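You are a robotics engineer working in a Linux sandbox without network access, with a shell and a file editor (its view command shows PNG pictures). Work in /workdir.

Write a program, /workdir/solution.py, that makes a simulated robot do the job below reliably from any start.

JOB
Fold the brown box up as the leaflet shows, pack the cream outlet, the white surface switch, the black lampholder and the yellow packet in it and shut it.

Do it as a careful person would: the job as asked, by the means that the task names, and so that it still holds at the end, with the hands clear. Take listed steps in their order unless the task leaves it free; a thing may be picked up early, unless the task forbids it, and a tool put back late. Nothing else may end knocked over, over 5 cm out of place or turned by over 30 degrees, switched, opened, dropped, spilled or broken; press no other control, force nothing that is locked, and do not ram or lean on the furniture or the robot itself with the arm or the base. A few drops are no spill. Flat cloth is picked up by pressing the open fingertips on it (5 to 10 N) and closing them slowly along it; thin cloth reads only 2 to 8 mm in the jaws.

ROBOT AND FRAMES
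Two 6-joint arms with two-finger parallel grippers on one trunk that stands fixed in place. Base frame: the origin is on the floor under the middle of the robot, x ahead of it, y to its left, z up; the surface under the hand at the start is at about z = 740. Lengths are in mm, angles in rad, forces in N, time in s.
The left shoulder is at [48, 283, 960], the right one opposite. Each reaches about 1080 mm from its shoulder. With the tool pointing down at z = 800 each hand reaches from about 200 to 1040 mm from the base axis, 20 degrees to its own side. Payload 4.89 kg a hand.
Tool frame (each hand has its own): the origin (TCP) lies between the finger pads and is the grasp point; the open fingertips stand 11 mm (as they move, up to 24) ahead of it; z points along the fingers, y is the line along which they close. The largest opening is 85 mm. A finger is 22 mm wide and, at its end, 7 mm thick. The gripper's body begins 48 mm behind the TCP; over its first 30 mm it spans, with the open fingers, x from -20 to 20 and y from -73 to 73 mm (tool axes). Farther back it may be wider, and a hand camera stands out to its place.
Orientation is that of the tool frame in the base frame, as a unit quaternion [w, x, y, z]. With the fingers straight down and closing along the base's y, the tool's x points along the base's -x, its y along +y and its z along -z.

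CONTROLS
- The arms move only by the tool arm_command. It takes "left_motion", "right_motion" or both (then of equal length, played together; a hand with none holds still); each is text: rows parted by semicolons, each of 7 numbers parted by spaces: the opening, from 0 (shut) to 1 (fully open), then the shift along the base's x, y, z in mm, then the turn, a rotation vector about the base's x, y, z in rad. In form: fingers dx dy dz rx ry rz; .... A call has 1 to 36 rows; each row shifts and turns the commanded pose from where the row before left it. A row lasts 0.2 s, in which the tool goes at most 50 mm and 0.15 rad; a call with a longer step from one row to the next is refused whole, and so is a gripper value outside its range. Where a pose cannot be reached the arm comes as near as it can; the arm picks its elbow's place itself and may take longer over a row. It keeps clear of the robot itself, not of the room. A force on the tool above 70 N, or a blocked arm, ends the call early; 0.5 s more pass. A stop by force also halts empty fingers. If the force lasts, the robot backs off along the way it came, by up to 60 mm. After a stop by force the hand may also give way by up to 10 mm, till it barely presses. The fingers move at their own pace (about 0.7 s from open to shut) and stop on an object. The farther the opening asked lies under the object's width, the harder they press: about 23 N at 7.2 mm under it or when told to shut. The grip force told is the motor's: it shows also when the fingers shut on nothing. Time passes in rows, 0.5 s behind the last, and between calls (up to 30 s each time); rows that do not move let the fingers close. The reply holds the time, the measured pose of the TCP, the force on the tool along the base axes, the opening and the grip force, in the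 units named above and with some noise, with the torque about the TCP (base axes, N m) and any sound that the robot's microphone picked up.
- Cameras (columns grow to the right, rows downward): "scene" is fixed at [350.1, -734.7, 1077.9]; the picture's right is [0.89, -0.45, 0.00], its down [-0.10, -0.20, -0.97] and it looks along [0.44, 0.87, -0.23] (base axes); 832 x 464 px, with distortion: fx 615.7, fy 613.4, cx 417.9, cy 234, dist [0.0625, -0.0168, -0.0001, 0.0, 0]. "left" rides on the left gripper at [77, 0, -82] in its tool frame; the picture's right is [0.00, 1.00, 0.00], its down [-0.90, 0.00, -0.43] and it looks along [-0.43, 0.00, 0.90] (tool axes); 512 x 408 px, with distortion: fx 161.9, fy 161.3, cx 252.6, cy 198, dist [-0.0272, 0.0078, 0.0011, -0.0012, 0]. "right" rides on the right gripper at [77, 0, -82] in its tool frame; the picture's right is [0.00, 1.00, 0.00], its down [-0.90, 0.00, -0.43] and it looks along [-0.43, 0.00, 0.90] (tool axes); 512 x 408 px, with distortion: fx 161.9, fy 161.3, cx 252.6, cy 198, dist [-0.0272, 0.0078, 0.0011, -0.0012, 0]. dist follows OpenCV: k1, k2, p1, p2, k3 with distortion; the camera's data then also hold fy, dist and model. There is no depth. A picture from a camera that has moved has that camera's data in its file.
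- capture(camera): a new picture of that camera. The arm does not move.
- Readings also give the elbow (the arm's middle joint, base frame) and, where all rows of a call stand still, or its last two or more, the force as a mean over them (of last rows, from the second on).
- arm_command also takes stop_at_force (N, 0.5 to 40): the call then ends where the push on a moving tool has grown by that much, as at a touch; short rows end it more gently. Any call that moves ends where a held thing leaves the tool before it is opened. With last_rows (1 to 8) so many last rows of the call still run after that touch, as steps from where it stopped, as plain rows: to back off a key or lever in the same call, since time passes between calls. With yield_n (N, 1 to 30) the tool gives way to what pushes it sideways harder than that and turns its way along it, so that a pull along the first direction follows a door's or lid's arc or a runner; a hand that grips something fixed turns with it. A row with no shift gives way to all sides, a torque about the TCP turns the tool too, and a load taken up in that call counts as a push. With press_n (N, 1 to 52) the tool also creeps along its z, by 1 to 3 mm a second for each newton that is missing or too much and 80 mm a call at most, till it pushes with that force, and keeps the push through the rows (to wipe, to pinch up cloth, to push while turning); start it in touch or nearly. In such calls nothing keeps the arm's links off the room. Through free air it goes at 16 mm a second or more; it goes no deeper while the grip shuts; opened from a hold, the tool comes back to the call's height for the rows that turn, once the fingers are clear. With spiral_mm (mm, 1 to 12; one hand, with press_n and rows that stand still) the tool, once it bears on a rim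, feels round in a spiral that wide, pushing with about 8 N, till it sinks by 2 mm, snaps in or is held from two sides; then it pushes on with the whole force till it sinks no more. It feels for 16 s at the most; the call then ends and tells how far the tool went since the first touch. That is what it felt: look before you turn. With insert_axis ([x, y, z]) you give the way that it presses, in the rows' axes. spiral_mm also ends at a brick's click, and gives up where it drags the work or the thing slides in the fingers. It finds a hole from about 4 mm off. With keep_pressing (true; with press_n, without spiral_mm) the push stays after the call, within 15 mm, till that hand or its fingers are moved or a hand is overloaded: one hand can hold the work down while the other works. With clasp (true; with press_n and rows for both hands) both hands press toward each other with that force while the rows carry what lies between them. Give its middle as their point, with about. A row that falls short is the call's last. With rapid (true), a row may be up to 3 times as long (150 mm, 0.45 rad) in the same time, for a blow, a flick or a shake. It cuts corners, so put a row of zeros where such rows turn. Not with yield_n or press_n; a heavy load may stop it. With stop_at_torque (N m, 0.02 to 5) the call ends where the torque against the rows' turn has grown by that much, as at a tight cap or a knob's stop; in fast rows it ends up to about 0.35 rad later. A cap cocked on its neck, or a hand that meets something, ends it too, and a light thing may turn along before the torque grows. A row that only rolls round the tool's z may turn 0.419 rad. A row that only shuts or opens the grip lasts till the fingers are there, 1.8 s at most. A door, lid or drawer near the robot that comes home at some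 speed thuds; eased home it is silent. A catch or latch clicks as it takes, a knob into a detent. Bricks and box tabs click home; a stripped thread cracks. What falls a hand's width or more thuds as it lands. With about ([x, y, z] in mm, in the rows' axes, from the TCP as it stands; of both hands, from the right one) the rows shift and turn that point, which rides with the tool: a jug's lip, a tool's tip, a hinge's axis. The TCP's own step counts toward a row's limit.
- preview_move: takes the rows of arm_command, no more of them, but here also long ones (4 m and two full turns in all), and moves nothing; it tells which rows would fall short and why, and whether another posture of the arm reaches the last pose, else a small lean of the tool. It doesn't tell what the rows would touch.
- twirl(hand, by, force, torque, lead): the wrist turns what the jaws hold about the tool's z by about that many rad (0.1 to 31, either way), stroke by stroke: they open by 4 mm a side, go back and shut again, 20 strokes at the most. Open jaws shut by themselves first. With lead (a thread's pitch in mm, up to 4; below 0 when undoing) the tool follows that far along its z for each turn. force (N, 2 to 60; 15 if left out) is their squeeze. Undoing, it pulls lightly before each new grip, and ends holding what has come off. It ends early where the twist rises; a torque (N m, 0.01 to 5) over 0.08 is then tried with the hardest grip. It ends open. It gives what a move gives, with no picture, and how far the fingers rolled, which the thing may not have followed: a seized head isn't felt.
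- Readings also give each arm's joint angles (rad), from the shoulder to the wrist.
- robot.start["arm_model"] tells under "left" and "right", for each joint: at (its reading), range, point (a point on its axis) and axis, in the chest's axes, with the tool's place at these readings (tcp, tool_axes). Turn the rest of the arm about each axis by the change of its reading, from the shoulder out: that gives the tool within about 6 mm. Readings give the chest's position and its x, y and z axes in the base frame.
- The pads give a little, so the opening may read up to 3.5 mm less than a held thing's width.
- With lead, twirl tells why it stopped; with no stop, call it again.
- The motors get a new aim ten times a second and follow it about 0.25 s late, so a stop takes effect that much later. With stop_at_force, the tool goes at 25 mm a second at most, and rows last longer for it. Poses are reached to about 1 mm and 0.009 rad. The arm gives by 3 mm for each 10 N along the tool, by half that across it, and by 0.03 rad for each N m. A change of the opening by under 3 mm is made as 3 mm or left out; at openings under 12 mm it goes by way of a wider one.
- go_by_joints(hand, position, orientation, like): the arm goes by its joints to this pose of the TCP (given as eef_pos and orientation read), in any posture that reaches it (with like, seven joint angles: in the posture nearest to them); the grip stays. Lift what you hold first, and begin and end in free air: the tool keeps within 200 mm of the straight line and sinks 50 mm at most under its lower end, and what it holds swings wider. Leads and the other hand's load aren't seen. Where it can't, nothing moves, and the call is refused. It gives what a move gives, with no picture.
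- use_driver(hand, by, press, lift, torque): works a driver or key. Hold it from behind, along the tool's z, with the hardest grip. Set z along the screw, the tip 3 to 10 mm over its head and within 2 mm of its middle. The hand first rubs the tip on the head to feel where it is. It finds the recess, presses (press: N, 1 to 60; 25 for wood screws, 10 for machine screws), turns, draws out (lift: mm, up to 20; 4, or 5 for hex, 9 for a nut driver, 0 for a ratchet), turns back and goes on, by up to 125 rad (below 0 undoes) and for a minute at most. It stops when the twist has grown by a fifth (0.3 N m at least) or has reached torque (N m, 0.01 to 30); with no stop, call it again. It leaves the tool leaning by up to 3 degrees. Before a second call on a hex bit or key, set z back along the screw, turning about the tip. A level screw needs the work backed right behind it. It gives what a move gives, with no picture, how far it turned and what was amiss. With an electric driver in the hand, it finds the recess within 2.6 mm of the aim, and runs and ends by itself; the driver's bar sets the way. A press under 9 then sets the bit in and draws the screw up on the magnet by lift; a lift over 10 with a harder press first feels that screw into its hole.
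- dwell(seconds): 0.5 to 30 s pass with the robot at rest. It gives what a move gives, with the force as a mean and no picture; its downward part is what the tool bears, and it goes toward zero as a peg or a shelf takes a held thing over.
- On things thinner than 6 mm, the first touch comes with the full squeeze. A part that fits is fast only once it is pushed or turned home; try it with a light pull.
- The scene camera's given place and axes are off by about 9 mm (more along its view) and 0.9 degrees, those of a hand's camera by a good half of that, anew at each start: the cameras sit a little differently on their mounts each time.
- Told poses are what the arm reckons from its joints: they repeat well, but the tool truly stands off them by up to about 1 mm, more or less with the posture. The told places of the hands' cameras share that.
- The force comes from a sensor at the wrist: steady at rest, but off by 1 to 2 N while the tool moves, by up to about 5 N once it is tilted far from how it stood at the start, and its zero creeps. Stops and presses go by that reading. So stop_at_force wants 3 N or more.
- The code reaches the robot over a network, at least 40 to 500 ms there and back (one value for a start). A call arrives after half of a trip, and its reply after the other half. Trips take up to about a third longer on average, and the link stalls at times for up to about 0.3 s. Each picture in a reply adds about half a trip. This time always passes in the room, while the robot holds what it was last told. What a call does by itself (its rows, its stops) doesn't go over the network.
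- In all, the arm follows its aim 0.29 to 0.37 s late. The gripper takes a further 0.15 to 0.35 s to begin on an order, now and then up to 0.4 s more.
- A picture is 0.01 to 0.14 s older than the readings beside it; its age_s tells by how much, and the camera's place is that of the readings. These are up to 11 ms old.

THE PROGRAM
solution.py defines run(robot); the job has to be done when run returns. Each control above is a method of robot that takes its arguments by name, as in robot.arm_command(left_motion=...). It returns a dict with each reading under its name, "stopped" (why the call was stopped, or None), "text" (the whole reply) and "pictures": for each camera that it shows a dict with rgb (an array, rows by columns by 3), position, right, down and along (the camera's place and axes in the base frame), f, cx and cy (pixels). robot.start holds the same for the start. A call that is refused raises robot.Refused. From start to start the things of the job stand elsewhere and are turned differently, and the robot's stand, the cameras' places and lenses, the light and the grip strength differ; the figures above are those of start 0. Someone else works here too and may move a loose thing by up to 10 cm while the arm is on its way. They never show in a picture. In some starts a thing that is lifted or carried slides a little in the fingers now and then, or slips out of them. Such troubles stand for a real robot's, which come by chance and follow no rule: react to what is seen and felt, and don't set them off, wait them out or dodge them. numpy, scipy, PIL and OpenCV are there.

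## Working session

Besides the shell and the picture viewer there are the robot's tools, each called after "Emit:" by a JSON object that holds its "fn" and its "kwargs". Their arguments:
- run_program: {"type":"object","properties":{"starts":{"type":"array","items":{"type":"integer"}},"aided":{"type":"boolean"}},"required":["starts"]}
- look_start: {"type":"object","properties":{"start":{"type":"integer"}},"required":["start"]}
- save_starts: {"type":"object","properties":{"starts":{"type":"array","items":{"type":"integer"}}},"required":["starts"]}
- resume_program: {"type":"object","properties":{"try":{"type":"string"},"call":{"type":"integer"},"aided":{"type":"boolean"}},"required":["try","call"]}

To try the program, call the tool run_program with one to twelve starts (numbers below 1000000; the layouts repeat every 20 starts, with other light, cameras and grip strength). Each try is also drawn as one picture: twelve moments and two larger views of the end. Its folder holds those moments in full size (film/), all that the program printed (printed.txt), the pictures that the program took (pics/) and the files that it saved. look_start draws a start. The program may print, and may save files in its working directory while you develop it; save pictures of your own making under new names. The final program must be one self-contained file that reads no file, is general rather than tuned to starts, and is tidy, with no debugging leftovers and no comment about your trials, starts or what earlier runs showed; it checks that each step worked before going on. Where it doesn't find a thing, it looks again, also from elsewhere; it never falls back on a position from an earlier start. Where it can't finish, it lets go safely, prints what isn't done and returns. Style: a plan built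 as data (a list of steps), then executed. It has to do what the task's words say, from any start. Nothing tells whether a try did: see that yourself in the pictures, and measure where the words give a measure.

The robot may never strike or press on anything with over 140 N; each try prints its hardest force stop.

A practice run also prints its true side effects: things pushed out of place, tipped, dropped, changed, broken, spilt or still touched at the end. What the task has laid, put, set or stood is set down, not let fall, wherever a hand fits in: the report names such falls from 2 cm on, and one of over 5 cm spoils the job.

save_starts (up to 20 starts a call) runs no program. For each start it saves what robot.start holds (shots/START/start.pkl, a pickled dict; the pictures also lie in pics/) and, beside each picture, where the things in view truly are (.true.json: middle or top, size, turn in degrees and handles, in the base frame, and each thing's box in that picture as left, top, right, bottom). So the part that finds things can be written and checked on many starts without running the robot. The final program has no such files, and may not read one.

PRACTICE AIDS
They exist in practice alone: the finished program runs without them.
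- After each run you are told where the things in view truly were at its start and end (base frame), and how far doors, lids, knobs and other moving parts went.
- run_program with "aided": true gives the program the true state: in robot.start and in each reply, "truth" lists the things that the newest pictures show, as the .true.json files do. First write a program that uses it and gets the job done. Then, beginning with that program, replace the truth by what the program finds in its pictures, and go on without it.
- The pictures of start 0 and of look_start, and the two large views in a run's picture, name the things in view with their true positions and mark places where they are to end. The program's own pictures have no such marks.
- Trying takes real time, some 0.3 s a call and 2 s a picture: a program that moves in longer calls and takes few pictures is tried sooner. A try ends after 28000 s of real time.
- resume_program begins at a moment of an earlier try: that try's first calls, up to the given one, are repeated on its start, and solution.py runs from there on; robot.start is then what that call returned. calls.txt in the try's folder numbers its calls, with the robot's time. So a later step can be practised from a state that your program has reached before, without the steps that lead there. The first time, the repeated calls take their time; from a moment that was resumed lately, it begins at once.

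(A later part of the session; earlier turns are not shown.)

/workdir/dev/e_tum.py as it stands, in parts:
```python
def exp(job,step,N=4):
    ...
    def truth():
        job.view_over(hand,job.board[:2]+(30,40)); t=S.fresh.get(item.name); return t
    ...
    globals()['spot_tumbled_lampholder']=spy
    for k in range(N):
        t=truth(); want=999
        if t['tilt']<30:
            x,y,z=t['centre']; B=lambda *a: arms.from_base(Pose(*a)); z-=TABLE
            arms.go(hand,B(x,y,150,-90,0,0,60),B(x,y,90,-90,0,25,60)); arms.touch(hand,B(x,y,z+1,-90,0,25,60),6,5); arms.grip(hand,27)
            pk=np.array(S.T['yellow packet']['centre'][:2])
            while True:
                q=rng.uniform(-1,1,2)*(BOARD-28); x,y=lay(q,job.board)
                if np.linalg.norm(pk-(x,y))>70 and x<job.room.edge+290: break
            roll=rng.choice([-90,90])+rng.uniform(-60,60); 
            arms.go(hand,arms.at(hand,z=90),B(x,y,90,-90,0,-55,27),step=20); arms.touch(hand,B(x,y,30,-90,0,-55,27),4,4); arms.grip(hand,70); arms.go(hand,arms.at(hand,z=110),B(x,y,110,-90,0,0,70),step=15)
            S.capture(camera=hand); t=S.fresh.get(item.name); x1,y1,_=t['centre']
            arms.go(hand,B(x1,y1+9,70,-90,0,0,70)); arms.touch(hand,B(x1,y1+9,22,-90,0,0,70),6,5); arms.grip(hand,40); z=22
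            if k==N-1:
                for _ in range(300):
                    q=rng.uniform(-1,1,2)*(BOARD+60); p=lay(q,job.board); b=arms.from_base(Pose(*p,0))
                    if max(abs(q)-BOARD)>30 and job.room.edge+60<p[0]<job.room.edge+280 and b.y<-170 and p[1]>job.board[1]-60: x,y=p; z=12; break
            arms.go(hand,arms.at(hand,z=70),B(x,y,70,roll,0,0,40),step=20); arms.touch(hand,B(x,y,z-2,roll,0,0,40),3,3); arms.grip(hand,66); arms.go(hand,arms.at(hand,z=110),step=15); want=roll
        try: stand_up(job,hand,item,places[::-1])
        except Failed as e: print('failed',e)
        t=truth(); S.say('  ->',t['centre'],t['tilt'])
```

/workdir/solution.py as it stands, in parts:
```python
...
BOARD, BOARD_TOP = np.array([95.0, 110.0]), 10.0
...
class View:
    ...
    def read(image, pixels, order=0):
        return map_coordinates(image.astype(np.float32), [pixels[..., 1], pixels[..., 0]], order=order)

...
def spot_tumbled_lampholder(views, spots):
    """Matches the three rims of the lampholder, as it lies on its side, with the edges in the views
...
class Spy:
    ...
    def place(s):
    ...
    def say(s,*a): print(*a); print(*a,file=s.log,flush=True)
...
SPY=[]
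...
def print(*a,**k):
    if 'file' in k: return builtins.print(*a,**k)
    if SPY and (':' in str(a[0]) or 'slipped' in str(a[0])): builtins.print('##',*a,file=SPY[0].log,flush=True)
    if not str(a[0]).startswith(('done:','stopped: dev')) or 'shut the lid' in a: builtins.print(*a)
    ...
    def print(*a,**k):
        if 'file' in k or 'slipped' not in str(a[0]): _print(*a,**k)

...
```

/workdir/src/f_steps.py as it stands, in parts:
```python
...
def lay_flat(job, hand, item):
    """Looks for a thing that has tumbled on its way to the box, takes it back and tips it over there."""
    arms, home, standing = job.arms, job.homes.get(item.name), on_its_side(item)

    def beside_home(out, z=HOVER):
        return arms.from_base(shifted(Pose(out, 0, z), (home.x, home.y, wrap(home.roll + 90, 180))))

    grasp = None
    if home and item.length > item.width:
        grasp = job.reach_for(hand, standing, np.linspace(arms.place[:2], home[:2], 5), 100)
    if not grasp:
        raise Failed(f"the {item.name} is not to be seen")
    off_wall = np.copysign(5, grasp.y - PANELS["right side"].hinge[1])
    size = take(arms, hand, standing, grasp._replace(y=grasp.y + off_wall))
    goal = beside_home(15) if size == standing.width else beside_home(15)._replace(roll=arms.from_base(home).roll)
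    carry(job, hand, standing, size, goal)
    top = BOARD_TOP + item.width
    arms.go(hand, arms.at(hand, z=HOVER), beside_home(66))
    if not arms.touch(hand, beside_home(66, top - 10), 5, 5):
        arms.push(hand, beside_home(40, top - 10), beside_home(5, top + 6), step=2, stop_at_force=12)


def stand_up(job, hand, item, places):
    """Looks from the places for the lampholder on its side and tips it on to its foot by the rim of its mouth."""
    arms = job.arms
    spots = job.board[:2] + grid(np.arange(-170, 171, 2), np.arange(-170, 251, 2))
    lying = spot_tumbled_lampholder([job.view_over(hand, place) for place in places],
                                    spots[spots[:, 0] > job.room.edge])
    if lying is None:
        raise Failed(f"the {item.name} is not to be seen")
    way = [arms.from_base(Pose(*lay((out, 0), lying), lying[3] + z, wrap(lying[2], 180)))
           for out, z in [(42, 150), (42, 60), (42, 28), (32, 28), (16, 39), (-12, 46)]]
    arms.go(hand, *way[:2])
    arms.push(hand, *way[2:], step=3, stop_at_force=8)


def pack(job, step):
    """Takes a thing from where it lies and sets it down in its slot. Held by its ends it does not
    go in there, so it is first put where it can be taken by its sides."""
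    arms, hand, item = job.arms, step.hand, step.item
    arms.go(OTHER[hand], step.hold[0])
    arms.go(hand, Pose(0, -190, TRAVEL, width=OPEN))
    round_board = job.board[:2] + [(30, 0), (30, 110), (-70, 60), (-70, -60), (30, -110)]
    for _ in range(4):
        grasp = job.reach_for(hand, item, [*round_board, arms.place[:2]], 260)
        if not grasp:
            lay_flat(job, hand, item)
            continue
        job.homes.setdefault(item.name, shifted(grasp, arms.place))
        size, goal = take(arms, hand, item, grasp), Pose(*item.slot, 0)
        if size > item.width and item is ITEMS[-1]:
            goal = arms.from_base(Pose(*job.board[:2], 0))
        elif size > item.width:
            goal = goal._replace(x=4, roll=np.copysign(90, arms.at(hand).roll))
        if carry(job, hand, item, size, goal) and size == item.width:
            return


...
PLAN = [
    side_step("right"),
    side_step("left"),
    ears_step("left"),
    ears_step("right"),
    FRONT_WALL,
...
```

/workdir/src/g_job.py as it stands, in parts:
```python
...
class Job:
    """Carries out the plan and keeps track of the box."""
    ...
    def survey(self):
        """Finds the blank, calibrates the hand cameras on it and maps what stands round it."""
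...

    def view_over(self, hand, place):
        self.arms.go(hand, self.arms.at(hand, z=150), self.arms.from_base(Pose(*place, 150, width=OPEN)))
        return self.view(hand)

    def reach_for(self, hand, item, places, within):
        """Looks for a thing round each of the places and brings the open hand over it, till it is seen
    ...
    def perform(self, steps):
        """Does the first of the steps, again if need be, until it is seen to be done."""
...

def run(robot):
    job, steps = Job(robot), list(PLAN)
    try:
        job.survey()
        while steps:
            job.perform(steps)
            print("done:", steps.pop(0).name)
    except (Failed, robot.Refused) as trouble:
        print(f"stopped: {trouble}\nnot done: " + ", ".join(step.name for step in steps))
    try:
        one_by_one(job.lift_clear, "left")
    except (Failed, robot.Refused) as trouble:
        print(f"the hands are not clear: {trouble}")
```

```bash
cd /workdir; python - <<'EOT'
def sub(f,a,b):
    s=open(f).read(); assert s.count(a)==1,(f,a,s.count(a)); open(f,'w').write(s.replace(a,b))
sub('src/f_steps.py','''    round_board = job.board[:2] + [(30, 0), (30, 110), (-70, 60), (-70, -60), (30, -110)]
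    for _ in range(4):
        grasp = job.reach_for(hand, item, [*round_board, arms.place[:2]], 260)
        if not grasp:
            lay_flat(job, hand, item)
            continue
''','''    for _ in range(4):
        grasp = job.reach_for(hand, item, job.viewpoints(), 260)
        if not grasp:
            put_right = lay_flat if item.length > item.width else stand_up
            put_right(job, hand, item)
            continue
''')
sub('src/f_steps.py','''    grasp = None
    if home and item.length > item.width:
        grasp = job.reach_for(hand, standing, np.linspace(arms.place[:2], home[:2], 5), 100)
''','''    grasp = home and job.reach_for(hand, standing, np.linspace(arms.place[:2], home[:2], 5), 100)
''')
sub('src/f_steps.py','''def stand_up(job, hand, item, places):
    """Looks from the places for the lampholder on its side and tips it on to its foot by the rim of its mouth."""''',
'''def stand_up(job, hand, item):
    """Looks for the lampholder on its side and tips it on to its foot by the rim of its mouth."""''')
sub('src/f_steps.py','''    lying = spot_tumbled_lampholder([job.view_over(hand, place) for place in places],
                                    spots[spots[:, 0] > job.room.edge])''','''    views = [job.view_over(hand, place) for place in reversed(job.viewpoints())]
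    lying = spot_tumbled_lampholder(views, spots[spots[:, 0] > job.room.edge])''')
sub('src/g_job.py','''    def view_over(self''','''    def viewpoints(self):
        """Places over the board and the box from which the things are looked for."""
        return [*self.board[:2] + [(30, 0), (30, 110), (-70, 60), (-70, -60), (30, -110)], self.arms.place[:2]]

    def view_over(self''')
s=open('dev/e_tum.py').read()
s=s.replace("        try: stand_up(job,hand,item,places[::-1])\n","        try: stand_up(job,hand,item) if k<N-1 else job.perform(PLAN[14:])\n").replace("        t=truth(); S.say('  ->',t['centre'],t['tilt'])","        t=truth() if k<N-1 else S.T[item.name]; S.say('  ->',t['centre'],t['tilt'])").replace('(BOARD-28)','(BOARD-45)').replace('N=4','N=3')
s+='''
def run(robot):
    S=Spy(robot); SPY.append(S); job=Job(S); job.survey(); job.loaded=True
    try:
        job.perform(PLAN[12:]); job.perform(PLAN[13:]); exp(job,PLAN[14])
    except Failed as e: print('failed',e)
'''
open('dev/e_tum2.py','w').write(s)
EOT
dev/build.sh dev; cat dev/e_tum2.py >> solution.py; python -c "exec(open('solution.py').read())"
```

```text
(no output)
```

Emit:
{"fn": "run_program", "kwargs": {"starts": [700,702,705,707,709,713,714,717], "aided": true}}

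```text
start 700: the program ran to its end; ended at 1137 s after 641 calls; force stops 0; side effects: none; picture: runs/101_start700/film.png
truly, at the start (base frame, mm): brown box middle [719.0, 238.0, 741.0], turned -98.0 degrees; cream outlet middle [730.0, -35.0, 765.0], turned -90.0 degrees; brown box inside top [721.0, 238.0, 743.0], turned -98.0 degrees; white surface switch middle [730.0, -127.0, 763.0], turned -90.0 degrees; black lampholder middle [625.0, -35.0, 766.0], turned -90.0 degrees; yellow packet middle [625.0, -127.0, 761.0], turned -90.0 degrees; brown box left front ear middle [630.0, 368.0, 741.0], turned to -0.0 degrees (shut 90.0, open 0.0); brown box left side middle [736.0, 353.0, 741.0], turned to 0.0 degrees (shut 90.0, open 0.0); brown box front wall middle [614.0, 254.0, 741.0], turned to -0.0 degrees (shut 90.0, open 0.0); brown box wall top middle [586.0, 258.0, 741.0], turned to -0.0 degrees (shut 90.0, open 0.0); brown box inner wall middle [559.0, 262.0, 741.0], turned to -0.0 degrees (shut 90.0, open 0.0); small black board middle [680.0, -80.0, 745.0], turned -90.0 degrees; brown box left back ear middle [841.0, 337.0, 741.0], turned to 0.0 degrees (shut 90.0, open 0.0); brown box back wall middle [824.0, 222.0, 741.0], turned to -0.0 degrees (shut 90.0, open 0.0); brown box right front ear middle [596.0, 139.0, 741.0], turned to -0.0 degrees (shut 90.0, open 0.0); brown box right side middle [702.0, 123.0, 741.0], turned to 0.0 degrees (shut 90.0, open 0.0)
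truly, at the end (base frame, mm): brown box middle [719.0, 238.0, 741.0], turned -98.0 degrees; cream outlet middle [700.0, 276.0, 758.0], turned -102.0 degrees; brown box inside top [721.0, 238.0, 743.0], turned -98.0 degrees; white surface switch middle [684.0, 203.0, 756.0], turned -99.0 degrees; black lampholder middle [770.0, 263.0, 759.0], turned -170.0 degrees; yellow packet middle [625.0, -127.0, 761.0], turned -90.0 degrees; brown box back wall middle [824.0, 222.0, 741.0], turned to 0.0 degrees (shut 90.0, open 0.0); brown box left side middle [736.0, 353.0, 742.0], turned to 0.0 degrees (shut 90.0, open 0.0); brown box left back ear middle [841.0, 337.0, 742.0], turned to 0.0 degrees (shut 90.0, open 0.0); brown box right side middle [702.0, 123.0, 742.0], turned to 0.0 degrees (shut 90.0, open 0.0); brown box front wall middle [614.0, 253.0, 742.0], turned to 0.0 degrees (shut 90.0, open 0.0); brown box right back ear middle [806.0, 107.0, 742.0], turned to 0.0 degrees (shut 90.0, open 0.0); brown box lid middle [924.0, 207.0, 742.0], turned to -0.0 degrees (shut 90.0, open 0.0); brown box left front ear middle [630.0, 368.0, 742.0], turned to 0.0 degrees (shut 90.0, open 0.0); brown box wall top middle [586.0, 258.0, 742.0], turned to -0.0 degrees (shut 90.0, open 0.0); brown box left lid wing middle [943.0, 311.0, 742.0], turned to 0.0 degrees (shut 90.0, open 0.0)
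truly, parts that move: brown box left front ear turns from 90 (shut) to 0 (open) degrees: -0 at the start, -0 to -0 on the way, 0 at the end; brown box left side turns from 90 (shut) to 0 (open) degrees: 0 at the start, 0 to 0 on the way, 0 at the end; brown box front wall turns from 90 (shut) to 0 (open) degrees: -0 at the start, -0 to -0 on the way, 0 at the end; brown box wall top turns from 90 (shut) to 0 (open) degrees: -0 at the start, -0 to -0 on the way, -0 at the end; brown box inner wall turns from 90 (shut) to 0 (open) degrees: -0 at the start, -0 to -0 on the way, -0 at the end; brown box left back ear turns from 90 (shut) to 0 (open) degrees: 0 at the start, 0 to 0 on the way, 0 at the end; brown box back wall turns from 90 (shut) to 0 (open) degrees: -0 at the start, -0 to -0 on the way, 0 at the end; brown box right front ear turns from 90 (shut) to 0 (open) degrees: -0 at the start, -0 to 0.1 on the way, 0.1 at the end
survey [718.8 238.   -8.5] err [-0.2 -0.  -0.5] edge 479 board [679.  -80.   89.6]
the cream outlet has slipped out of the jaws
L [651.0, -63.0, 772.0] 105 want -143 m0.25 [   0.    1. -144.   10.]
  -> [683.0, -38.0, 766.0] 0
L [662.0, -47.0, 772.0] 106 want -62 m0.27 [ -1.   1. -72.  10.]
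  -> [650.0, -10.0, 766.0] 0
L [663.0, 55.0, 762.0] 105 want -134 m0.21 [   0.    1. -144.    0.]
L [681.0, 69.0, 764.0] 90 want -134 m0.20 [ 0.  3. 72.  0.]
L [662.0, 44.0, 762.0] 107 want -134 m0.25 [  -1.    0. -132.    0.]
L [672.0, 62.0, 764.0] 90 want -134 m0.20 [ 7. 10. 60.  0.]
L [658.0, 45.0, 762.0] 105 want -134 m0.21 [   1.   -1. -132.    0.]
L [670.0, 59.0, 764.0] 90 want -134 m0.21 [   7.    1. -132.    0.]
L [686.0, 76.0, 764.0] 90 want -134 m0.21 [ 3.  8. 72.  0.]
L [670.0, 56.0, 762.0] 105 want -134 m0.25 [   1.   -2. -132.    0.]
  422 locate none
  425 locate none
L [681.0, 70.0, 764.0] 90 want -134 m0.20 [ 4.  0. 36.  0.]
L [658.0, 51.0, 762.0] 105 want -134 m0.32 [   1.   -1. -144.    0.]
L [675.0, 63.0, 764.0] 90 want -134 m0.18 [   0.    5. -144.    0.]
L [694.0, 76.0, 764.0] 90 want -134 m0.19 [-3. -2. 60. 10.]
  544 locate none
  547 locate none
L [686.0, 71.0, 762.0] 105 want -134 m0.26 [   1.   -1. -144.    0.]
L [770.0, 263.0, 759.0] 0 want -134 m0.10 None
pack the black lampholder: the black lampholder is not to be seen
  634 locate none
  637 locate none
  -> [770.0, 263.0, 759.0] 0

start 702: the program ran to its end; ended at 555 s after 355 calls; force stops 0; side effects: none; picture: runs/101_start702/film.png
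truly, at the start (base frame, mm): brown box middle [623.0, 174.0, 741.0], turned -86.0 degrees; cream outlet middle [681.0, -154.0, 765.0], turned -118.0 degrees; brown box inside top [625.0, 175.0, 743.0], turned -86.0 degrees; white surface switch middle [638.0, -236.0, 763.0], turned -118.0 degrees; black lampholder middle [588.0, -106.0, 766.0], turned -118.0 degrees; yellow packet middle [545.0, -187.0, 761.0], turned -118.0 degrees; brown box left back ear middle [721.0, 297.0, 741.0], turned to 0.0 degrees (shut 90.0, open 0.0); small black board middle [616.0, -171.0, 745.0], turned -118.0 degrees; brown box left side middle [615.0, 290.0, 741.0], turned to 0.0 degrees (shut 90.0, open 0.0); brown box left lid wing middle [826.0, 294.0, 741.0], turned to 0.0 degrees (shut 90.0, open 0.0); brown box back wall middle [729.0, 182.0, 741.0], turned to -0.0 degrees (shut 90.0, open 0.0); brown box lid middle [830.0, 188.0, 741.0], turned to -0.0 degrees (shut 90.0, open 0.0); brown box left front ear middle [508.0, 283.0, 741.0], turned to -0.0 degrees (shut 90.0, open 0.0); brown box front wall middle [517.0, 167.0, 741.0], turned to -0.0 degrees (shut 90.0, open 0.0); brown box right back ear middle [736.0, 66.0, 741.0], turned to 0.0 degrees (shut 90.0, open 0.0); brown box lid flap middle [926.0, 195.0, 741.0], turned to -0.0 degrees (shut 90.0, open 0.0)
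truly, at the end (base frame, mm): brown box middle [623.0, 174.0, 741.0], turned -86.0 degrees; cream outlet middle [595.0, 205.0, 758.0], turned -86.0 degrees; brown box inside top [625.0, 175.0, 743.0], turned -86.0 degrees; white surface switch middle [599.0, 132.0, 756.0], turned -86.0 degrees; black lampholder middle [672.0, -63.0, 764.0], turned -150.0 degrees; yellow packet middle [545.0, -187.0, 761.0], turned -118.0 degrees; brown box back wall middle [729.0, 182.0, 741.0], turned to 0.0 degrees (shut 90.0, open 0.0); brown box left side middle [615.0, 290.0, 741.0], turned to 0.0 degrees (shut 90.0, open 0.0); brown box left back ear middle [721.0, 297.0, 741.0], turned to 0.0 degrees (shut 90.0, open 0.0); brown box right side middle [631.0, 58.0, 741.0], turned to 0.0 degrees (shut 90.0, open 0.0); brown box front wall middle [517.0, 167.0, 742.0], turned to 0.0 degrees (shut 90.0, open 0.0); brown box right back ear middle [736.0, 66.0, 741.0], turned to 0.0 degrees (shut 90.0, open 0.0); brown box lid middle [830.0, 188.0, 741.0], turned to -0.0 degrees (shut 90.0, open 0.0); brown box left front ear middle [508.0, 283.0, 742.0], turned to 0.0 degrees (shut 90.0, open 0.0); brown box left lid wing middle [826.0, 294.0, 741.0], turned to 0.0 degrees (shut 90.0, open 0.0); brown box wall top middle [489.0, 165.0, 742.0], turned to -0.0 degrees (shut 90.0, open 0.0)
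truly, parts that move: brown box left back ear turns from 90 (shut) to 0 (open) degrees: 0 at the start, 0 to 0 on the way, 0 at the end; brown box left side turns from 90 (shut) to 0 (open) degrees: 0 at the start, 0 to 0 on the way, 0 at the end; brown box left lid wing turns from 90 (shut) to 0 (open) degrees: 0 at the start, 0 to 0 on the way, 0 at the end; brown box back wall turns from 90 (shut) to 0 (open) degrees: -0 at the start, -0 to -0 on the way, 0 at the end; brown box lid turns from 90 (shut) to 0 (open) degrees: -0 at the start, -0 to -0 on the way, -0 at the end; brown box left front ear turns from 90 (shut) to 0 (open) degrees: -0 at the start, -0 to -0 on the way, 0 at the end; brown box front wall turns from 90 (shut) to 0 (open) degrees: -0 at the start, -0 to -0 on the way, 0 at the end; brown box right back ear turns from 90 (shut) to 0 (open) degrees: 0 at the start, 0 to 0 on the way, 0 at the end
survey [623.2 174.8   3.9] err [ 0.2  0.5 -0.1] edge 427 board [ 616.  -170.    62.4]
L [670.0, -166.0, 772.0] 106 want 36 m0.26 [ 0.  2. 60. 10.]
  -> [647.0, -197.0, 766.0] 0
L [624.0, -134.0, 772.0] 106 want -94 m0.31 [  0.   0. -84.  10.]
  -> [616.0, -96.0, 766.0] 0
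L [663.0, -44.0, 762.0] 106 want 116 m0.30 [  1.   0. 120.   0.]
L [672.0, -63.0, 764.0] 90 want 116 m0.17 None
pack the black lampholder: the black lampholder is not to be seen
L [672.0, -63.0, 764.0] 90 want 116 m0.17 None
pack the black lampholder: the black lampholder is not to be seen
L [672.0, -63.0, 764.0] 90 want 116 m0.15 None
pack the black lampholder: the black lampholder is not to be seen
L [672.0, -63.0, 764.0] 90 want 116 m0.16 None
pack the black lampholder: the black lampholder is not to be seen
L [672.0, -63.0, 764.0] 90 want 116 m0.18 None
pack the black lampholder: the black lampholder is not to be seen
failed 5 attempts to pack the black lampholder have failed
  -> [672.0, -63.0, 764.0] 90

start 705: the program ran to its end; ended at 546 s after 355 calls; force stops 0; side effects: none; picture: runs/101_start705/film.png
truly, at the start (base frame, mm): brown box middle [547.0, 238.0, 741.0], turned -92.0 degrees; cream outlet middle [583.0, -134.0, 765.0], turned 99.0 degrees; brown box inside top [549.0, 238.0, 743.0], turned -92.0 degrees; white surface switch middle [568.0, -43.0, 763.0], turned 99.0 degrees; black lampholder middle [687.0, -117.0, 766.0], turned 99.0 degrees; yellow packet middle [672.0, -27.0, 761.0], turned 99.0 degrees; small black board middle [625.0, -82.0, 745.0], turned 99.0 degrees; card box leaflet middle [869.0, -185.0, 873.0], turned -88.0 degrees; brown box back wall middle [653.0, 234.0, 741.0], turned to -0.0 degrees (shut 90.0, open 0.0); brown box left side middle [552.0, 354.0, 741.0], turned to 0.0 degrees (shut 90.0, open 0.0); brown box left back ear middle [657.0, 350.0, 741.0], turned to 0.0 degrees (shut 90.0, open 0.0); brown box front wall middle [441.0, 243.0, 741.0], turned to -0.0 degrees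 (shut 90.0, open 0.0); brown box right side middle [542.0, 122.0, 741.0], turned to 0.0 degrees (shut 90.0, open 0.0); brown box lid middle [754.0, 230.0, 741.0], turned to -0.0 degrees (shut 90.0, open 0.0); brown box right back ear middle [648.0, 118.0, 741.0], turned to 0.0 degrees (shut 90.0, open 0.0); brown box left front ear middle [444.0, 359.0, 741.0], turned to -0.0 degrees (shut 90.0, open 0.0)
truly, at the end (base frame, mm): brown box middle [547.0, 238.0, 741.0], turned -92.0 degrees; cream outlet middle [525.0, 271.0, 758.0], turned 88.0 degrees; brown box inside top [549.0, 238.0, 743.0], turned -92.0 degrees; white surface switch middle [518.0, 199.0, 756.0], turned 87.0 degrees; black lampholder middle [479.0, -36.0, 764.0], turned 142.0 degrees; yellow packet middle [672.0, -27.0, 761.0], turned 99.0 degrees; brown box back wall middle [653.0, 234.0, 741.0], turned to 0.0 degrees (shut 90.0, open 0.0); brown box left side middle [552.0, 354.0, 741.0], turned to 0.0 degrees (shut 90.0, open 0.0); brown box left back ear middle [657.0, 350.0, 741.0], turned to 0.0 degrees (shut 90.0, open 0.0); brown box right side middle [542.0, 122.0, 741.0], turned to 0.0 degrees (shut 90.0, open 0.0); brown box front wall middle [441.0, 243.0, 742.0], turned to 0.0 degrees (shut 90.0, open 0.0); brown box right back ear middle [648.0, 118.0, 742.0], turned to 0.0 degrees (shut 90.0, open 0.0); brown box lid middle [754.0, 230.0, 741.0], turned to -0.0 degrees (shut 90.0, open 0.0); brown box left front ear middle [444.0, 359.0, 742.0], turned to 0.0 degrees (shut 90.0, open 0.0); brown box left lid wing middle [761.0, 335.0, 742.0], turned to 0.0 degrees (shut 90.0, open 0.0); brown box wall top middle [413.0, 244.0, 742.0], turned to -0.0 degrees (shut 90.0, open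 0.0)
truly, parts that move: brown box back wall turns from 90 (shut) to 0 (open) degrees: -0 at the start, -0 to -0 on the way, 0 at the end; brown box left side turns from 90 (shut) to 0 (open) degrees: 0 at the start, 0 to 0 on the way, 0 at the end; brown box left back ear turns from 90 (shut) to 0 (open) degrees: 0 at the start, 0 to 0 on the way, 0 at the end; brown box front wall turns from 90 (shut) to 0 (open) degrees: -0 at the start, -0 to -0 on the way, 0 at the end; brown box right side turns from 90 (shut) to 0 (open) degrees: 0 at the start, 0 to 0 on the way, 0 at the end; brown box lid turns from 90 (shut) to 0 (open) degrees: -0 at the start, -0 to -0 on the way, -0 at the end; brown box right back ear turns from 90 (shut) to 0 (open) degrees: 0 at the start, 0 to 0 on the way, 0 at the end; brown box left front ear turns from 90 (shut) to 0 (open) degrees: -0 at the start, -0 to -0 on the way, 0 at the end
survey [547.2 237.8  -2.4] err [ 0.2 -0.5 -0.4] edge 379 board [623.  -83.   98.8]
L [565.0, -84.0, 772.0] 106 want -89 m0.26 [ -2.  -1. -96.  10.]
  -> [569.0, -47.0, 766.0] 0
L [561.0, -43.0, 772.0] 106 want 39 m0.28 [ 0. -2. 24. 10.]
  -> [518.0, -62.0, 766.0] 0
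L [471.0, -52.0, 762.0] 106 want -124 m0.15 None
pack the black lampholder: the black lampholder is not to be seen
L [471.0, -52.0, 762.0] 106 want -124 m0.14 None
pack the black lampholder: the black lampholder is not to be seen
L [471.0, -52.0, 762.0] 106 want -124 m0.17 None
pack the black lampholder: the black lampholder is not to be seen
L [471.0, -52.0, 762.0] 106 want -124 m0.18 [   2.   -3. -120.    0.]
L [479.0, -36.0, 764.0] 90 want -124 m0.15 None
pack the black lampholder: the black lampholder is not to be seen
L [479.0, -36.0, 764.0] 90 want -124 m0.15 None
pack the black lampholder: the black lampholder is not to be seen
failed 5 attempts to pack the black lampholder have failed
  -> [479.0, -36.0, 764.0] 90

start 707: the program ran to its end; ended at 415 s after 281 calls; force stops 0; side effects: none; picture: runs/101_start707/film.png
truly, at the start (base frame, mm): brown box middle [503.0, 207.0, 741.0], turned -81.0 degrees; cream outlet middle [558.0, -167.0, 765.0], turned -159.0 degrees; brown box inside top [505.0, 207.0, 743.0], turned -81.0 degrees; white surface switch middle [472.0, -200.0, 763.0], turned -159.0 degrees; black lampholder middle [521.0, -69.0, 766.0], turned -159.0 degrees; yellow packet middle [435.0, -102.0, 761.0], turned -159.0 degrees; card box leaflet middle [824.0, -172.0, 873.0], turned -100.0 degrees; brown box left back ear middle [589.0, 338.0, 741.0], turned to 0.0 degrees (shut 90.0, open 0.0); brown box left lid wing middle [694.0, 344.0, 741.0], turned to 0.0 degrees (shut 90.0, open 0.0); brown box back wall middle [608.0, 223.0, 741.0], turned to -0.0 degrees (shut 90.0, open 0.0); brown box lid middle [708.0, 239.0, 741.0], turned to -0.0 degrees (shut 90.0, open 0.0); brown box left side middle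 [485.0, 321.0, 741.0], turned to 0.0 degrees (shut 90.0, open 0.0); black module frame middle [760.0, -495.0, 761.0], turned -90.0 degrees; white face plate middle [640.0, -495.0, 757.0], turned -90.0 degrees; brown box lid flap middle [803.0, 254.0, 741.0], turned to -0.0 degrees (shut 90.0, open 0.0); brown box right back ear middle [626.0, 109.0, 741.0], turned to 0.0 degrees (shut 90.0, open 0.0)
truly, at the end (base frame, mm): brown box middle [503.0, 207.0, 741.0], turned -81.0 degrees; cream outlet middle [475.0, 236.0, 758.0], turned -80.0 degrees; brown box inside top [505.0, 207.0, 743.0], turned -81.0 degrees; white surface switch middle [482.0, 163.0, 756.0], turned -80.0 degrees; black lampholder middle [503.0, -194.0, 772.0], turned 36.0 degrees; yellow packet middle [435.0, -102.0, 761.0], turned -159.0 degrees; brown box back wall middle [608.0, 223.0, 741.0], turned to 0.0 degrees (shut 90.0, open 0.0); brown box left side middle [485.0, 321.0, 741.0], turned to 0.0 degrees (shut 90.0, open 0.0); brown box left back ear middle [589.0, 338.0, 742.0], turned to 0.0 degrees (shut 90.0, open 0.0); brown box right side middle [521.0, 92.0, 742.0], turned to 0.0 degrees (shut 90.0, open 0.0); brown box front wall middle [398.0, 190.0, 742.0], turned to 0.0 degrees (shut 90.0, open 0.0); brown box right back ear middle [626.0, 109.0, 742.0], turned to 0.0 degrees (shut 90.0, open 0.0); brown box lid middle [708.0, 239.0, 742.0], turned to -0.0 degrees (shut 90.0, open 0.0); brown box left front ear middle [379.0, 304.0, 742.0], turned to 0.0 degrees (shut 90.0, open 0.0); brown box left lid wing middle [694.0, 344.0, 742.0], turned to 0.0 degrees (shut 90.0, open 0.0); brown box wall top middle [371.0, 185.0, 742.0], turned to -0.0 degrees (shut 90.0, open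 0.0)
truly, parts that move: brown box left back ear turns from 90 (shut) to 0 (open) degrees: 0 at the start, 0 to 0 on the way, 0 at the end; brown box left lid wing turns from 90 (shut) to 0 (open) degrees: 0 at the start, 0 to 0 on the way, 0 at the end; brown box back wall turns from 90 (shut) to 0 (open) degrees: -0 at the start, -0 to -0 on the way, 0 at the end; brown box lid turns from 90 (shut) to 0 (open) degrees: -0 at the start, -0 to -0 on the way, -0 at the end; brown box left side turns from 90 (shut) to 0 (open) degrees: 0 at the start, 0 to 0 on the way, 0 at the end; brown box lid flap turns from 90 (shut) to 0 (open) degrees: -0 at the start, -0 to -0 on the way, -0 at the end; brown box right back ear turns from 90 (shut) to 0 (open) degrees: 0 at the start, 0 to 0 on the way, 0 at the end; brown box right lid wing turns from 90 (shut) to 0 (open) degrees: 0 at the start, 0 to 0 on the way, 0 at the end
survey [503.  206.8   9. ] err [-0.   0.1  0. ] edge 327 board [ 503.  -136.    21.2]
L [503.0, -194.0, 772.0] 106 want 123 m0.14 None
failed the black lampholder is not to be seen
  -> [503.0, -194.0, 772.0] 106
L [503.0, -194.0, 772.0] 106 want 999 m0.15 None
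failed the black lampholder is not to be seen
  -> [503.0, -194.0, 772.0] 106
L [503.0, -194.0, 772.0] 106 want 999 m0.14 None
pack the black lampholder: the black lampholder is not to be seen
L [503.0, -194.0, 772.0] 106 want 999 m0.14 None
pack the black lampholder: the black lampholder is not to be seen
L [503.0, -194.0, 772.0] 106 want 999 m0.14 None
pack the black lampholder: the black lampholder is not to be seen
L [503.0, -194.0, 772.0] 106 want 999 m0.14 None
pack the black lampholder: the black lampholder is not to be seen
L [503.0, -194.0, 772.0] 106 want 999 m0.14 None
pack the black lampholder: the black lampholder is not to be seen
failed 5 attempts to pack the black lampholder have failed
  -> [503.0, -194.0, 772.0] 106

start 709: the program ran to its end; ended at 654 s after 355 calls; force stops 0; side effects: none; picture: runs/101_start709/film.png
truly, at the start (base frame, mm): brown box middle [683.0, 151.0, 741.0], turned -120.0 degrees; cream outlet middle [712.0, -235.0, 765.0], turned 168.0 degrees; brown box inside top [685.0, 150.0, 743.0], turned -120.0 degrees; white surface switch middle [622.0, -216.0, 763.0], turned 168.0 degrees; black lampholder middle [734.0, -132.0, 766.0], turned 168.0 degrees; yellow packet middle [644.0, -113.0, 761.0], turned 168.0 degrees; brown box front wall middle [591.0, 204.0, 741.0], turned to -0.0 degrees (shut 90.0, open 0.0); brown box left front ear middle [648.0, 305.0, 741.0], turned to -0.0 degrees (shut 90.0, open 0.0); brown box wall top middle [567.0, 218.0, 741.0], turned to -0.0 degrees (shut 90.0, open 0.0); brown box inner wall middle [543.0, 231.0, 741.0], turned to -0.0 degrees (shut 90.0, open 0.0); brown box left side middle [741.0, 251.0, 741.0], turned to 0.0 degrees (shut 90.0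, open 0.0); small black board middle [678.0, -177.0, 745.0], turned 168.0 degrees; brown box right front ear middle [532.0, 104.0, 741.0], turned to -0.0 degrees (shut 90.0, open 0.0); brown box right side middle [625.0, 50.0, 741.0], turned to 0.0 degrees (shut 90.0, open 0.0); brown box back wall middle [775.0, 98.0, 741.0], turned to -0.0 degrees (shut 90.0, open 0.0); brown box left back ear middle [833.0, 198.0, 741.0], turned to 0.0 degrees (shut 90.0, open 0.0)
truly, at the end (base frame, mm): brown box middle [683.0, 151.0, 741.0], turned -120.0 degrees; cream outlet middle [678.0, 190.0, 758.0], turned 61.0 degrees; brown box inside top [685.0, 150.0, 743.0], turned -120.0 degrees; white surface switch middle [638.0, 128.0, 756.0], turned 60.0 degrees; black lampholder middle [557.0, -41.0, 764.0], turned 138.0 degrees; yellow packet middle [643.0, -113.0, 761.0], turned 167.0 degrees; brown box back wall middle [775.0, 98.0, 741.0], turned to 0.0 degrees (shut 90.0, open 0.0); brown box left side middle [741.0, 251.0, 741.0], turned to 0.0 degrees (shut 90.0, open 0.0); brown box left back ear middle [833.0, 198.0, 741.0], turned to 0.0 degrees (shut 90.0, open 0.0); brown box right side middle [625.0, 50.0, 742.0], turned to 0.0 degrees (shut 90.0, open 0.0); brown box front wall middle [591.0, 204.0, 742.0], turned to 0.0 degrees (shut 90.0, open 0.0); brown box right back ear middle [717.0, -3.0, 742.0], turned to 0.0 degrees (shut 90.0, open 0.0); brown box lid middle [863.0, 47.0, 741.0], turned to -0.0 degrees (shut 90.0, open 0.0); brown box left front ear middle [648.0, 305.0, 742.0], turned to 0.0 degrees (shut 90.0, open 0.0); brown box left lid wing middle [919.0, 137.0, 741.0], turned to 0.0 degrees (shut 90.0, open 0.0); brown box wall top middle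 [567.0, 218.0, 742.0], turned to -0.0 degrees (shut 90.0, open 0.0)
truly, parts that move: brown box front wall turns from 90 (shut) to 0 (open) degrees: -0 at the start, -0 to -0 on the way, 0 at the end; brown box left front ear turns from 90 (shut) to 0 (open) degrees: -0 at the start, -0 to -0 on the way, 0 at the end; brown box wall top turns from 90 (shut) to 0 (open) degrees: -0 at the start, -0 to -0 on the way, -0 at the end; brown box inner wall turns from 90 (shut) to 0 (open) degrees: -0 at the start, -0 to -0 on the way, -0 at the end; brown box left side turns from 90 (shut) to 0 (open) degrees: 0 at the start, 0 to 0 on the way, 0 at the end; brown box right front ear turns from 90 (shut) to 0 (open) degrees: -0 at the start, -0 to -0 on the way, 0 at the end; brown box right side turns from 90 (shut) to 0 (open) degrees: 0 at the start, 0 to 0 on the way, 0 at the end; brown box back wall turns from 90 (shut) to 0 (open) degrees: -0 at the start, -0 to -0 on the way, 0 at the end
survey [683.3 150.7 -29.9] err [ 0.3 -0.3  0.1] edge 427 board [ 677. -176.  -12.]
L [656.0, -218.0, 772.0] 106 want 74 m0.26 [-1.  0. 84. 10.]
  -> [654.0, -256.0, 766.0] 0
L [695.0, -173.0, 772.0] 105 want 32 m0.37 [ 0.  1. 24. 10.]
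  -> [662.0, -189.0, 766.0] 0
L [542.0, -54.0, 762.0] 106 want -132 m0.25 [   1.    0. -132.    0.]
L [557.0, -41.0, 764.0] 90 want -132 m0.18 None
pack the black lampholder: the black lampholder is not to be seen
L [557.0, -41.0, 764.0] 90 want -132 m0.18 None
pack the black lampholder: the black lampholder is not to be seen
L [557.0, -41.0, 764.0] 90 want -132 m0.17 None
pack the black lampholder: the black lampholder is not to be seen
L [557.0, -41.0, 764.0] 90 want -132 m0.18 None
pack the black lampholder: the black lampholder is not to be seen
L [557.0, -41.0, 764.0] 90 want -132 m0.16 None
pack the black lampholder: the black lampholder is not to be seen
failed 5 attempts to pack the black lampholder have failed
  -> [557.0, -41.0, 764.0] 90

start 713: the program ran to its end; ended at 517 s after 284 calls; force stops 0; side effects: none; picture: runs/101_start713/film.png
truly, at the start (base frame, mm): brown box middle [641.0, 285.0, 741.0], turned -97.0 degrees; cream outlet middle [687.0, -113.0, 765.0], turned 178.0 degrees; brown box inside top [643.0, 284.0, 743.0], turned -97.0 degrees; white surface switch middle [595.0, -110.0, 763.0], turned 178.0 degrees; black lampholder middle [691.0, -8.0, 766.0], turned 178.0 degrees; yellow packet middle [599.0, -5.0, 761.0], turned 178.0 degrees; small black board middle [644.0, -62.0, 745.0], turned 178.0 degrees; brown box left side middle [656.0, 400.0, 741.0], turned to 0.0 degrees (shut 90.0, open 0.0); brown box left front ear middle [550.0, 414.0, 741.0], turned to -0.0 degrees (shut 90.0, open 0.0); brown box left back ear middle [761.0, 386.0, 741.0], turned to 0.0 degrees (shut 90.0, open 0.0); brown box front wall middle [536.0, 298.0, 741.0], turned to -0.0 degrees (shut 90.0, open 0.0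); brown box wall top middle [508.0, 302.0, 741.0], turned to -0.0 degrees (shut 90.0, open 0.0); brown box inner wall middle [481.0, 305.0, 741.0], turned to -0.0 degrees (shut 90.0, open 0.0); brown box back wall middle [747.0, 271.0, 741.0], turned to -0.0 degrees (shut 90.0, open 0.0); brown box left lid wing middle [863.0, 363.0, 741.0], turned to 0.0 degrees (shut 90.0, open 0.0); brown box right side middle [626.0, 169.0, 741.0], turned to 0.0 degrees (shut 90.0, open 0.0)
truly, at the end (base frame, mm): brown box middle [641.0, 285.0, 741.0], turned -97.0 degrees; cream outlet middle [622.0, 318.0, 758.0], turned 86.0 degrees; brown box inside top [643.0, 284.0, 743.0], turned -97.0 degrees; white surface switch middle [608.0, 248.0, 756.0], turned 82.0 degrees; black lampholder middle [691.0, 308.0, 759.0], turned -55.0 degrees; yellow packet middle [599.0, -5.0, 761.0], turned 178.0 degrees; brown box back wall middle [747.0, 271.0, 741.0], turned to 0.0 degrees (shut 90.0, open 0.0); brown box left side middle [656.0, 400.0, 742.0], turned to 0.0 degrees (shut 90.0, open 0.0); brown box left back ear middle [761.0, 386.0, 742.0], turned to 0.0 degrees (shut 90.0, open 0.0); brown box right side middle [626.0, 169.0, 742.0], turned to 0.0 degrees (shut 90.0, open 0.0); brown box front wall middle [536.0, 298.0, 742.0], turned to 0.0 degrees (shut 90.0, open 0.0); brown box right back ear middle [731.0, 156.0, 742.0], turned to 0.0 degrees (shut 90.0, open 0.0); brown box lid middle [847.0, 258.0, 741.0], turned to -0.0 degrees (shut 90.0, open 0.0); brown box left front ear middle [549.0, 413.0, 742.0], turned to 0.0 degrees (shut 90.0, open 0.0); brown box wall top middle [508.0, 302.0, 742.0], turned to -0.0 degrees (shut 90.0, open 0.0); brown box left lid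 wing middle [863.0, 363.0, 741.0], turned to 0.0 degrees (shut 90.0, open 0.0)
truly, parts that move: brown box left side turns from 90 (shut) to 0 (open) degrees: 0 at the start, 0 to 0 on the way, 0 at the end; brown box left front ear turns from 90 (shut) to 0 (open) degrees: -0 at the start, -0 to -0 on the way, 0 at the end; brown box left back ear turns from 90 (shut) to 0 (open) degrees: 0 at the start, 0 to 0 on the way, 0 at the end; brown box front wall turns from 90 (shut) to 0 (open) degrees: -0 at the start, -0 to -0 on the way, 0 at the end; brown box wall top turns from 90 (shut) to 0 (open) degrees: -0 at the start, -0 to -0 on the way, -0 at the end; brown box inner wall turns from 90 (shut) to 0 (open) degrees: -0 at the start, -0 to -0 on the way, -0 at the end; brown box back wall turns from 90 (shut) to 0 (open) degrees: -0 at the start, -0 to -0 on the way, 0 at the end; brown box left lid wing turns from 90 (shut) to 0 (open) degrees: 0 at the start, 0 to 0 on the way, 0 at the end
survey [640.9 284.2  -7.3] err [ 0.3 -0.6 -0.3] edge 427 board [644.  -62.   -1.6]
L [667.0, -81.0, 772.0] 105 want 80 m0.19 [ 1. -1. 84. 10.]
  -> [667.0, -130.0, 766.0] 0
L [651.0, -80.0, 772.0] 106 want 112 m0.22 [-1.  0. 96. 10.]
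  -> [658.0, -117.0, 766.0] 0
L [686.0, 94.0, 762.0] 106 want 39 m0.32 [ 0.  0. 48.  0.]
L [684.0, 87.0, 762.0] 106 want 39 m0.33 [ 0.  1. 48.  0.]
L [662.0, 78.0, 762.0] 106 want 39 m0.36 [ 0.  0. 72.  0.]
  -> [691.0, 308.0, 759.0] 0

start 714: the program ran to its end; ended at 625 s after 409 calls; force stops 0; side effects: none; picture: runs/101_start714/film.png
truly, at the start (base frame, mm): brown box middle [462.0, 131.0, 741.0], turned -102.0 degrees; cream outlet middle [492.0, -157.0, 765.0], turned -17.0 degrees; brown box inside top [464.0, 131.0, 743.0], turned -102.0 degrees; white surface switch middle [581.0, -183.0, 763.0], turned -17.0 degrees; black lampholder middle [463.0, -257.0, 766.0], turned -17.0 degrees; yellow packet middle [551.0, -284.0, 761.0], turned -17.0 degrees; brown box left back ear middle [590.0, 222.0, 741.0], turned to 0.0 degrees (shut 90.0, open 0.0); brown box left lid wing middle [690.0, 190.0, 741.0], turned to 0.0 degrees (shut 90.0, open 0.0); brown box back wall middle [566.0, 109.0, 741.0], turned to -0.0 degrees (shut 90.0, open 0.0); brown box lid middle [665.0, 88.0, 741.0], turned to -0.0 degrees (shut 90.0, open 0.0); small black board middle [521.0, -217.0, 745.0], turned -17.0 degrees; brown box left side middle [486.0, 245.0, 741.0], turned to 0.0 degrees (shut 90.0, open 0.0); brown box lid flap middle [759.0, 67.0, 741.0], turned to -0.0 degrees (shut 90.0, open 0.0); brown box right lid wing middle [645.0, -17.0, 741.0], turned to 0.0 degrees (shut 90.0, open 0.0); brown box right back ear middle [541.0, -4.0, 741.0], turned to 0.0 degrees (shut 90.0, open 0.0); blue work t-shirt middle [823.0, 424.0, 790.0], its own corners (two of the hem, then the upper outer ends) [[922.0, 381.0, 746.0], [890.0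, 400.0, 745.0], [920.0, 464.0, 774.0], [920.0, 450.0, 748.0]], the middle of its top edge [765.0, 446.0, 822.0], 12% lying open
truly, at the end (base frame, mm): brown box middle [462.0, 131.0, 741.0], turned -102.0 degrees; cream outlet middle [443.0, 166.0, 758.0], turned -102.0 degrees; brown box inside top [464.0, 131.0, 743.0], turned -102.0 degrees; white surface switch middle [427.0, 98.0, 756.0], turned -102.0 degrees; black lampholder middle [403.0, -155.0, 764.0], turned -52.0 degrees; yellow packet middle [551.0, -284.0, 761.0], turned -17.0 degrees; brown box back wall middle [566.0, 109.0, 741.0], turned to 0.0 degrees (shut 90.0, open 0.0); brown box left side middle [486.0, 245.0, 741.0], turned to 0.0 degrees (shut 90.0, open 0.0); brown box left back ear middle [590.0, 222.0, 741.0], turned to 0.0 degrees (shut 90.0, open 0.0); brown box right side middle [438.0, 17.0, 742.0], turned to 0.0 degrees (shut 90.0, open 0.0); brown box front wall middle [358.0, 153.0, 742.0], turned to 0.0 degrees (shut 90.0, open 0.0); brown box right back ear middle [541.0, -4.0, 742.0], turned to 0.0 degrees (shut 90.0, open 0.0); brown box lid middle [665.0, 88.0, 742.0], turned to -0.0 degrees (shut 90.0, open 0.0); brown box left front ear middle [381.0, 267.0, 741.0], turned to 0.0 degrees (shut 90.0, open 0.0); brown box left lid wing middle [690.0, 190.0, 742.0], turned to 0.0 degrees (shut 90.0, open 0.0); brown box wall top middle [331.0, 159.0, 742.0], turned to -0.0 degrees (shut 90.0, open 0.0)
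truly, parts that move: brown box left back ear turns from 90 (shut) to 0 (open) degrees: 0 at the start, 0 to 0 on the way, 0 at the end; brown box left lid wing turns from 90 (shut) to 0 (open) degrees: 0 at the start, 0 to 0 on the way, 0 at the end; brown box back wall turns from 90 (shut) to 0 (open) degrees: -0 at the start, -0 to -0 on the way, 0 at the end; brown box lid turns from 90 (shut) to 0 (open) degrees: -0 at the start, -0 to -0 on the way, -0 at the end; brown box left side turns from 90 (shut) to 0 (open) degrees: 0 at the start, 0 to 0 on the way, 0 at the end; brown box lid flap turns from 90 (shut) to 0 (open) degrees: -0 at the start, -0 to -0 on the way, -0 at the end; brown box right lid wing turns from 90 (shut) to 0 (open) degrees: 0 at the start, 0 to 0 on the way, 0 at the end; brown box right back ear turns from 90 (shut) to 0 (open) degrees: 0 at the start, 0 to 0 on the way, 0 at the end
survey [462.3 131.3 -12.2] err [ 0.3 -0.  -0.2] edge 279 board [ 524.  -216.   -17.2]
L [478.0, -226.0, 772.0] 106 want -94 m0.29 [   0.    0. -108.   10.]
  -> [488.0, -189.0, 766.0] 0
L [557.0, -179.0, 766.0] 0 want -104 m0.20 [ 13.  -1. -12.   0.]
  -> [546.0, -176.0, 766.0] 0
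L [386.0, -168.0, 762.0] 106 want -146 m0.28 [   2.    0. -144.    0.]
L [404.0, -159.0, 764.0] 90 want -146 m0.18 [ 2.  7. 96.  0.]
L [388.0, -172.0, 762.0] 107 want -146 m0.23 [   2.    0. -144.    0.]
L [403.0, -155.0, 764.0] 90 want -146 m0.16 None
pack the black lampholder: the black lampholder is not to be seen
L [403.0, -155.0, 764.0] 90 want -146 m0.16 None
pack the black lampholder: the black lampholder is not to be seen
L [403.0, -155.0, 764.0] 90 want -146 m0.17 None
pack the black lampholder: the black lampholder is not to be seen
L [403.0, -155.0, 764.0] 90 want -146 m0.17 None
pack the black lampholder: the black lampholder is not to be seen
L [403.0, -155.0, 764.0] 90 want -146 m0.17 None
pack the black lampholder: the black lampholder is not to be seen
failed 5 attempts to pack the black lampholder have failed
  -> [403.0, -155.0, 764.0] 90

start 717: the program ran to its end; ended at 479 s after 280 calls; force stops 0; side effects: none; picture: runs/101_start717/film.png
truly, at the start (base frame, mm): brown box middle [594.0, 176.0, 741.0], turned -77.0 degrees; cream outlet middle [575.0, -59.0, 765.0], turned -51.0 degrees; brown box inside top [595.0, 176.0, 743.0], turned -77.0 degrees; white surface switch middle [634.0, -130.0, 763.0], turned -51.0 degrees; black lampholder middle [494.0, -126.0, 766.0], turned -51.0 degrees; yellow packet middle [553.0, -197.0, 761.0], turned -51.0 degrees; brown box back wall middle [697.0, 200.0, 741.0], turned to -0.0 degrees (shut 90.0, open 0.0); brown box left back ear middle [671.0, 313.0, 741.0], turned to 0.0 degrees (shut 90.0, open 0.0); small black board middle [565.0, -126.0, 745.0], turned -51.0 degrees; brown box left side middle [568.0, 289.0, 741.0], turned to 0.0 degrees (shut 90.0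, open 0.0); brown box lid middle [796.0, 222.0, 741.0], turned to -0.0 degrees (shut 90.0, open 0.0); brown box left lid wing middle [775.0, 326.0, 741.0], turned to 0.0 degrees (shut 90.0, open 0.0); brown box right back ear middle [722.0, 87.0, 741.0], turned to 0.0 degrees (shut 90.0, open 0.0); brown box right side middle [619.0, 63.0, 741.0], turned to 0.0 degrees (shut 90.0, open 0.0); brown box front wall middle [490.0, 152.0, 741.0], turned to -0.0 degrees (shut 90.0, open 0.0); brown box left front ear middle [463.0, 265.0, 741.0], turned to -0.0 degrees (shut 90.0, open 0.0)
truly, at the end (base frame, mm): brown box middle [594.0, 176.0, 741.0], turned -77.0 degrees; cream outlet middle [562.0, 203.0, 758.0], turned -77.0 degrees; brown box inside top [595.0, 176.0, 743.0], turned -77.0 degrees; white surface switch middle [574.0, 131.0, 756.0], turned -77.0 degrees; black lampholder middle [630.0, 218.0, 759.0], turned 170.0 degrees; yellow packet middle [553.0, -197.0, 761.0], turned -51.0 degrees; brown box back wall middle [697.0, 200.0, 741.0], turned to 0.0 degrees (shut 90.0, open 0.0); brown box left side middle [568.0, 289.0, 742.0], turned to 0.0 degrees (shut 90.0, open 0.0); brown box left back ear middle [671.0, 313.0, 742.0], turned to 0.0 degrees (shut 90.0, open 0.0); brown box right side middle [619.0, 63.0, 742.0], turned to 0.0 degrees (shut 90.0, open 0.0); brown box front wall middle [490.0, 152.0, 742.0], turned to 0.0 degrees (shut 90.0, open 0.0); brown box right back ear middle [722.0, 87.0, 742.0], turned to 0.0 degrees (shut 90.0, open 0.0); brown box lid middle [796.0, 222.0, 742.0], turned to -0.0 degrees (shut 90.0, open 0.0); brown box left front ear middle [463.0, 265.0, 742.0], turned to 0.0 degrees (shut 90.0, open 0.0); brown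 box wall top middle [463.0, 146.0, 742.0], turned to -0.0 degrees (shut 90.0, open 0.0); brown box left lid wing middle [775.0, 326.0, 742.0], turned to 0.0 degrees (shut 90.0, open 0.0)
truly, parts that move: brown box back wall turns from 90 (shut) to 0 (open) degrees: -0 at the start, -0 to -0 on the way, 0 at the end; brown box left back ear turns from 90 (shut) to 0 (open) degrees: 0 at the start, 0 to 0 on the way, 0 at the end; brown box left side turns from 90 (shut) to 0 (open) degrees: 0 at the start, 0 to 0 on the way, 0 at the end; brown box lid turns from 90 (shut) to 0 (open) degrees: -0 at the start, -0 to -0 on the way, -0 at the end; brown box left lid wing turns from 90 (shut) to 0 (open) degrees: 0 at the start, 0 to 0 on the way, 0 at the end; brown box right back ear turns from 90 (shut) to 0 (open) degrees: 0 at the start, 0 to 0 on the way, 0 at the end; brown box right side turns from 90 (shut) to 0 (open) degrees: 0 at the start, 0 to 0 on the way, 0 at the end; brown box front wall turns from 90 (shut) to 0 (open) degrees: -0 at the start, -0 to -0 on the way, 0 at the end
survey [593.  175.6  12.8] err [-0.7 -0.4 -0.2] edge 375 board [ 567.  -126.   -50.8]
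the cream outlet has slipped out of the jaws
L [600.0, -137.0, 772.0] 106 want -50 m0.36 [ -1.   1. -48.  10.]
  -> [578.0, -106.0, 766.0] 0
L [581.0, -140.0, 772.0] 106 want -143 m0.18 [-16.  -2. 120.   0.]
  -> [595.0, -168.0, 772.0] 105
L [595.0, -168.0, 772.0] 105 want 999 m0.17 None
pack the black lampholder: the black lampholder is not to be seen
L [595.0, -168.0, 772.0] 105 want 999 m0.18 None
pack the black lampholder: the black lampholder is not to be seen
L [595.0, -168.0, 772.0] 105 want 999 m0.19 [  -2.    2. -168.   10.]
  -> [630.0, 218.0, 759.0] 0
```

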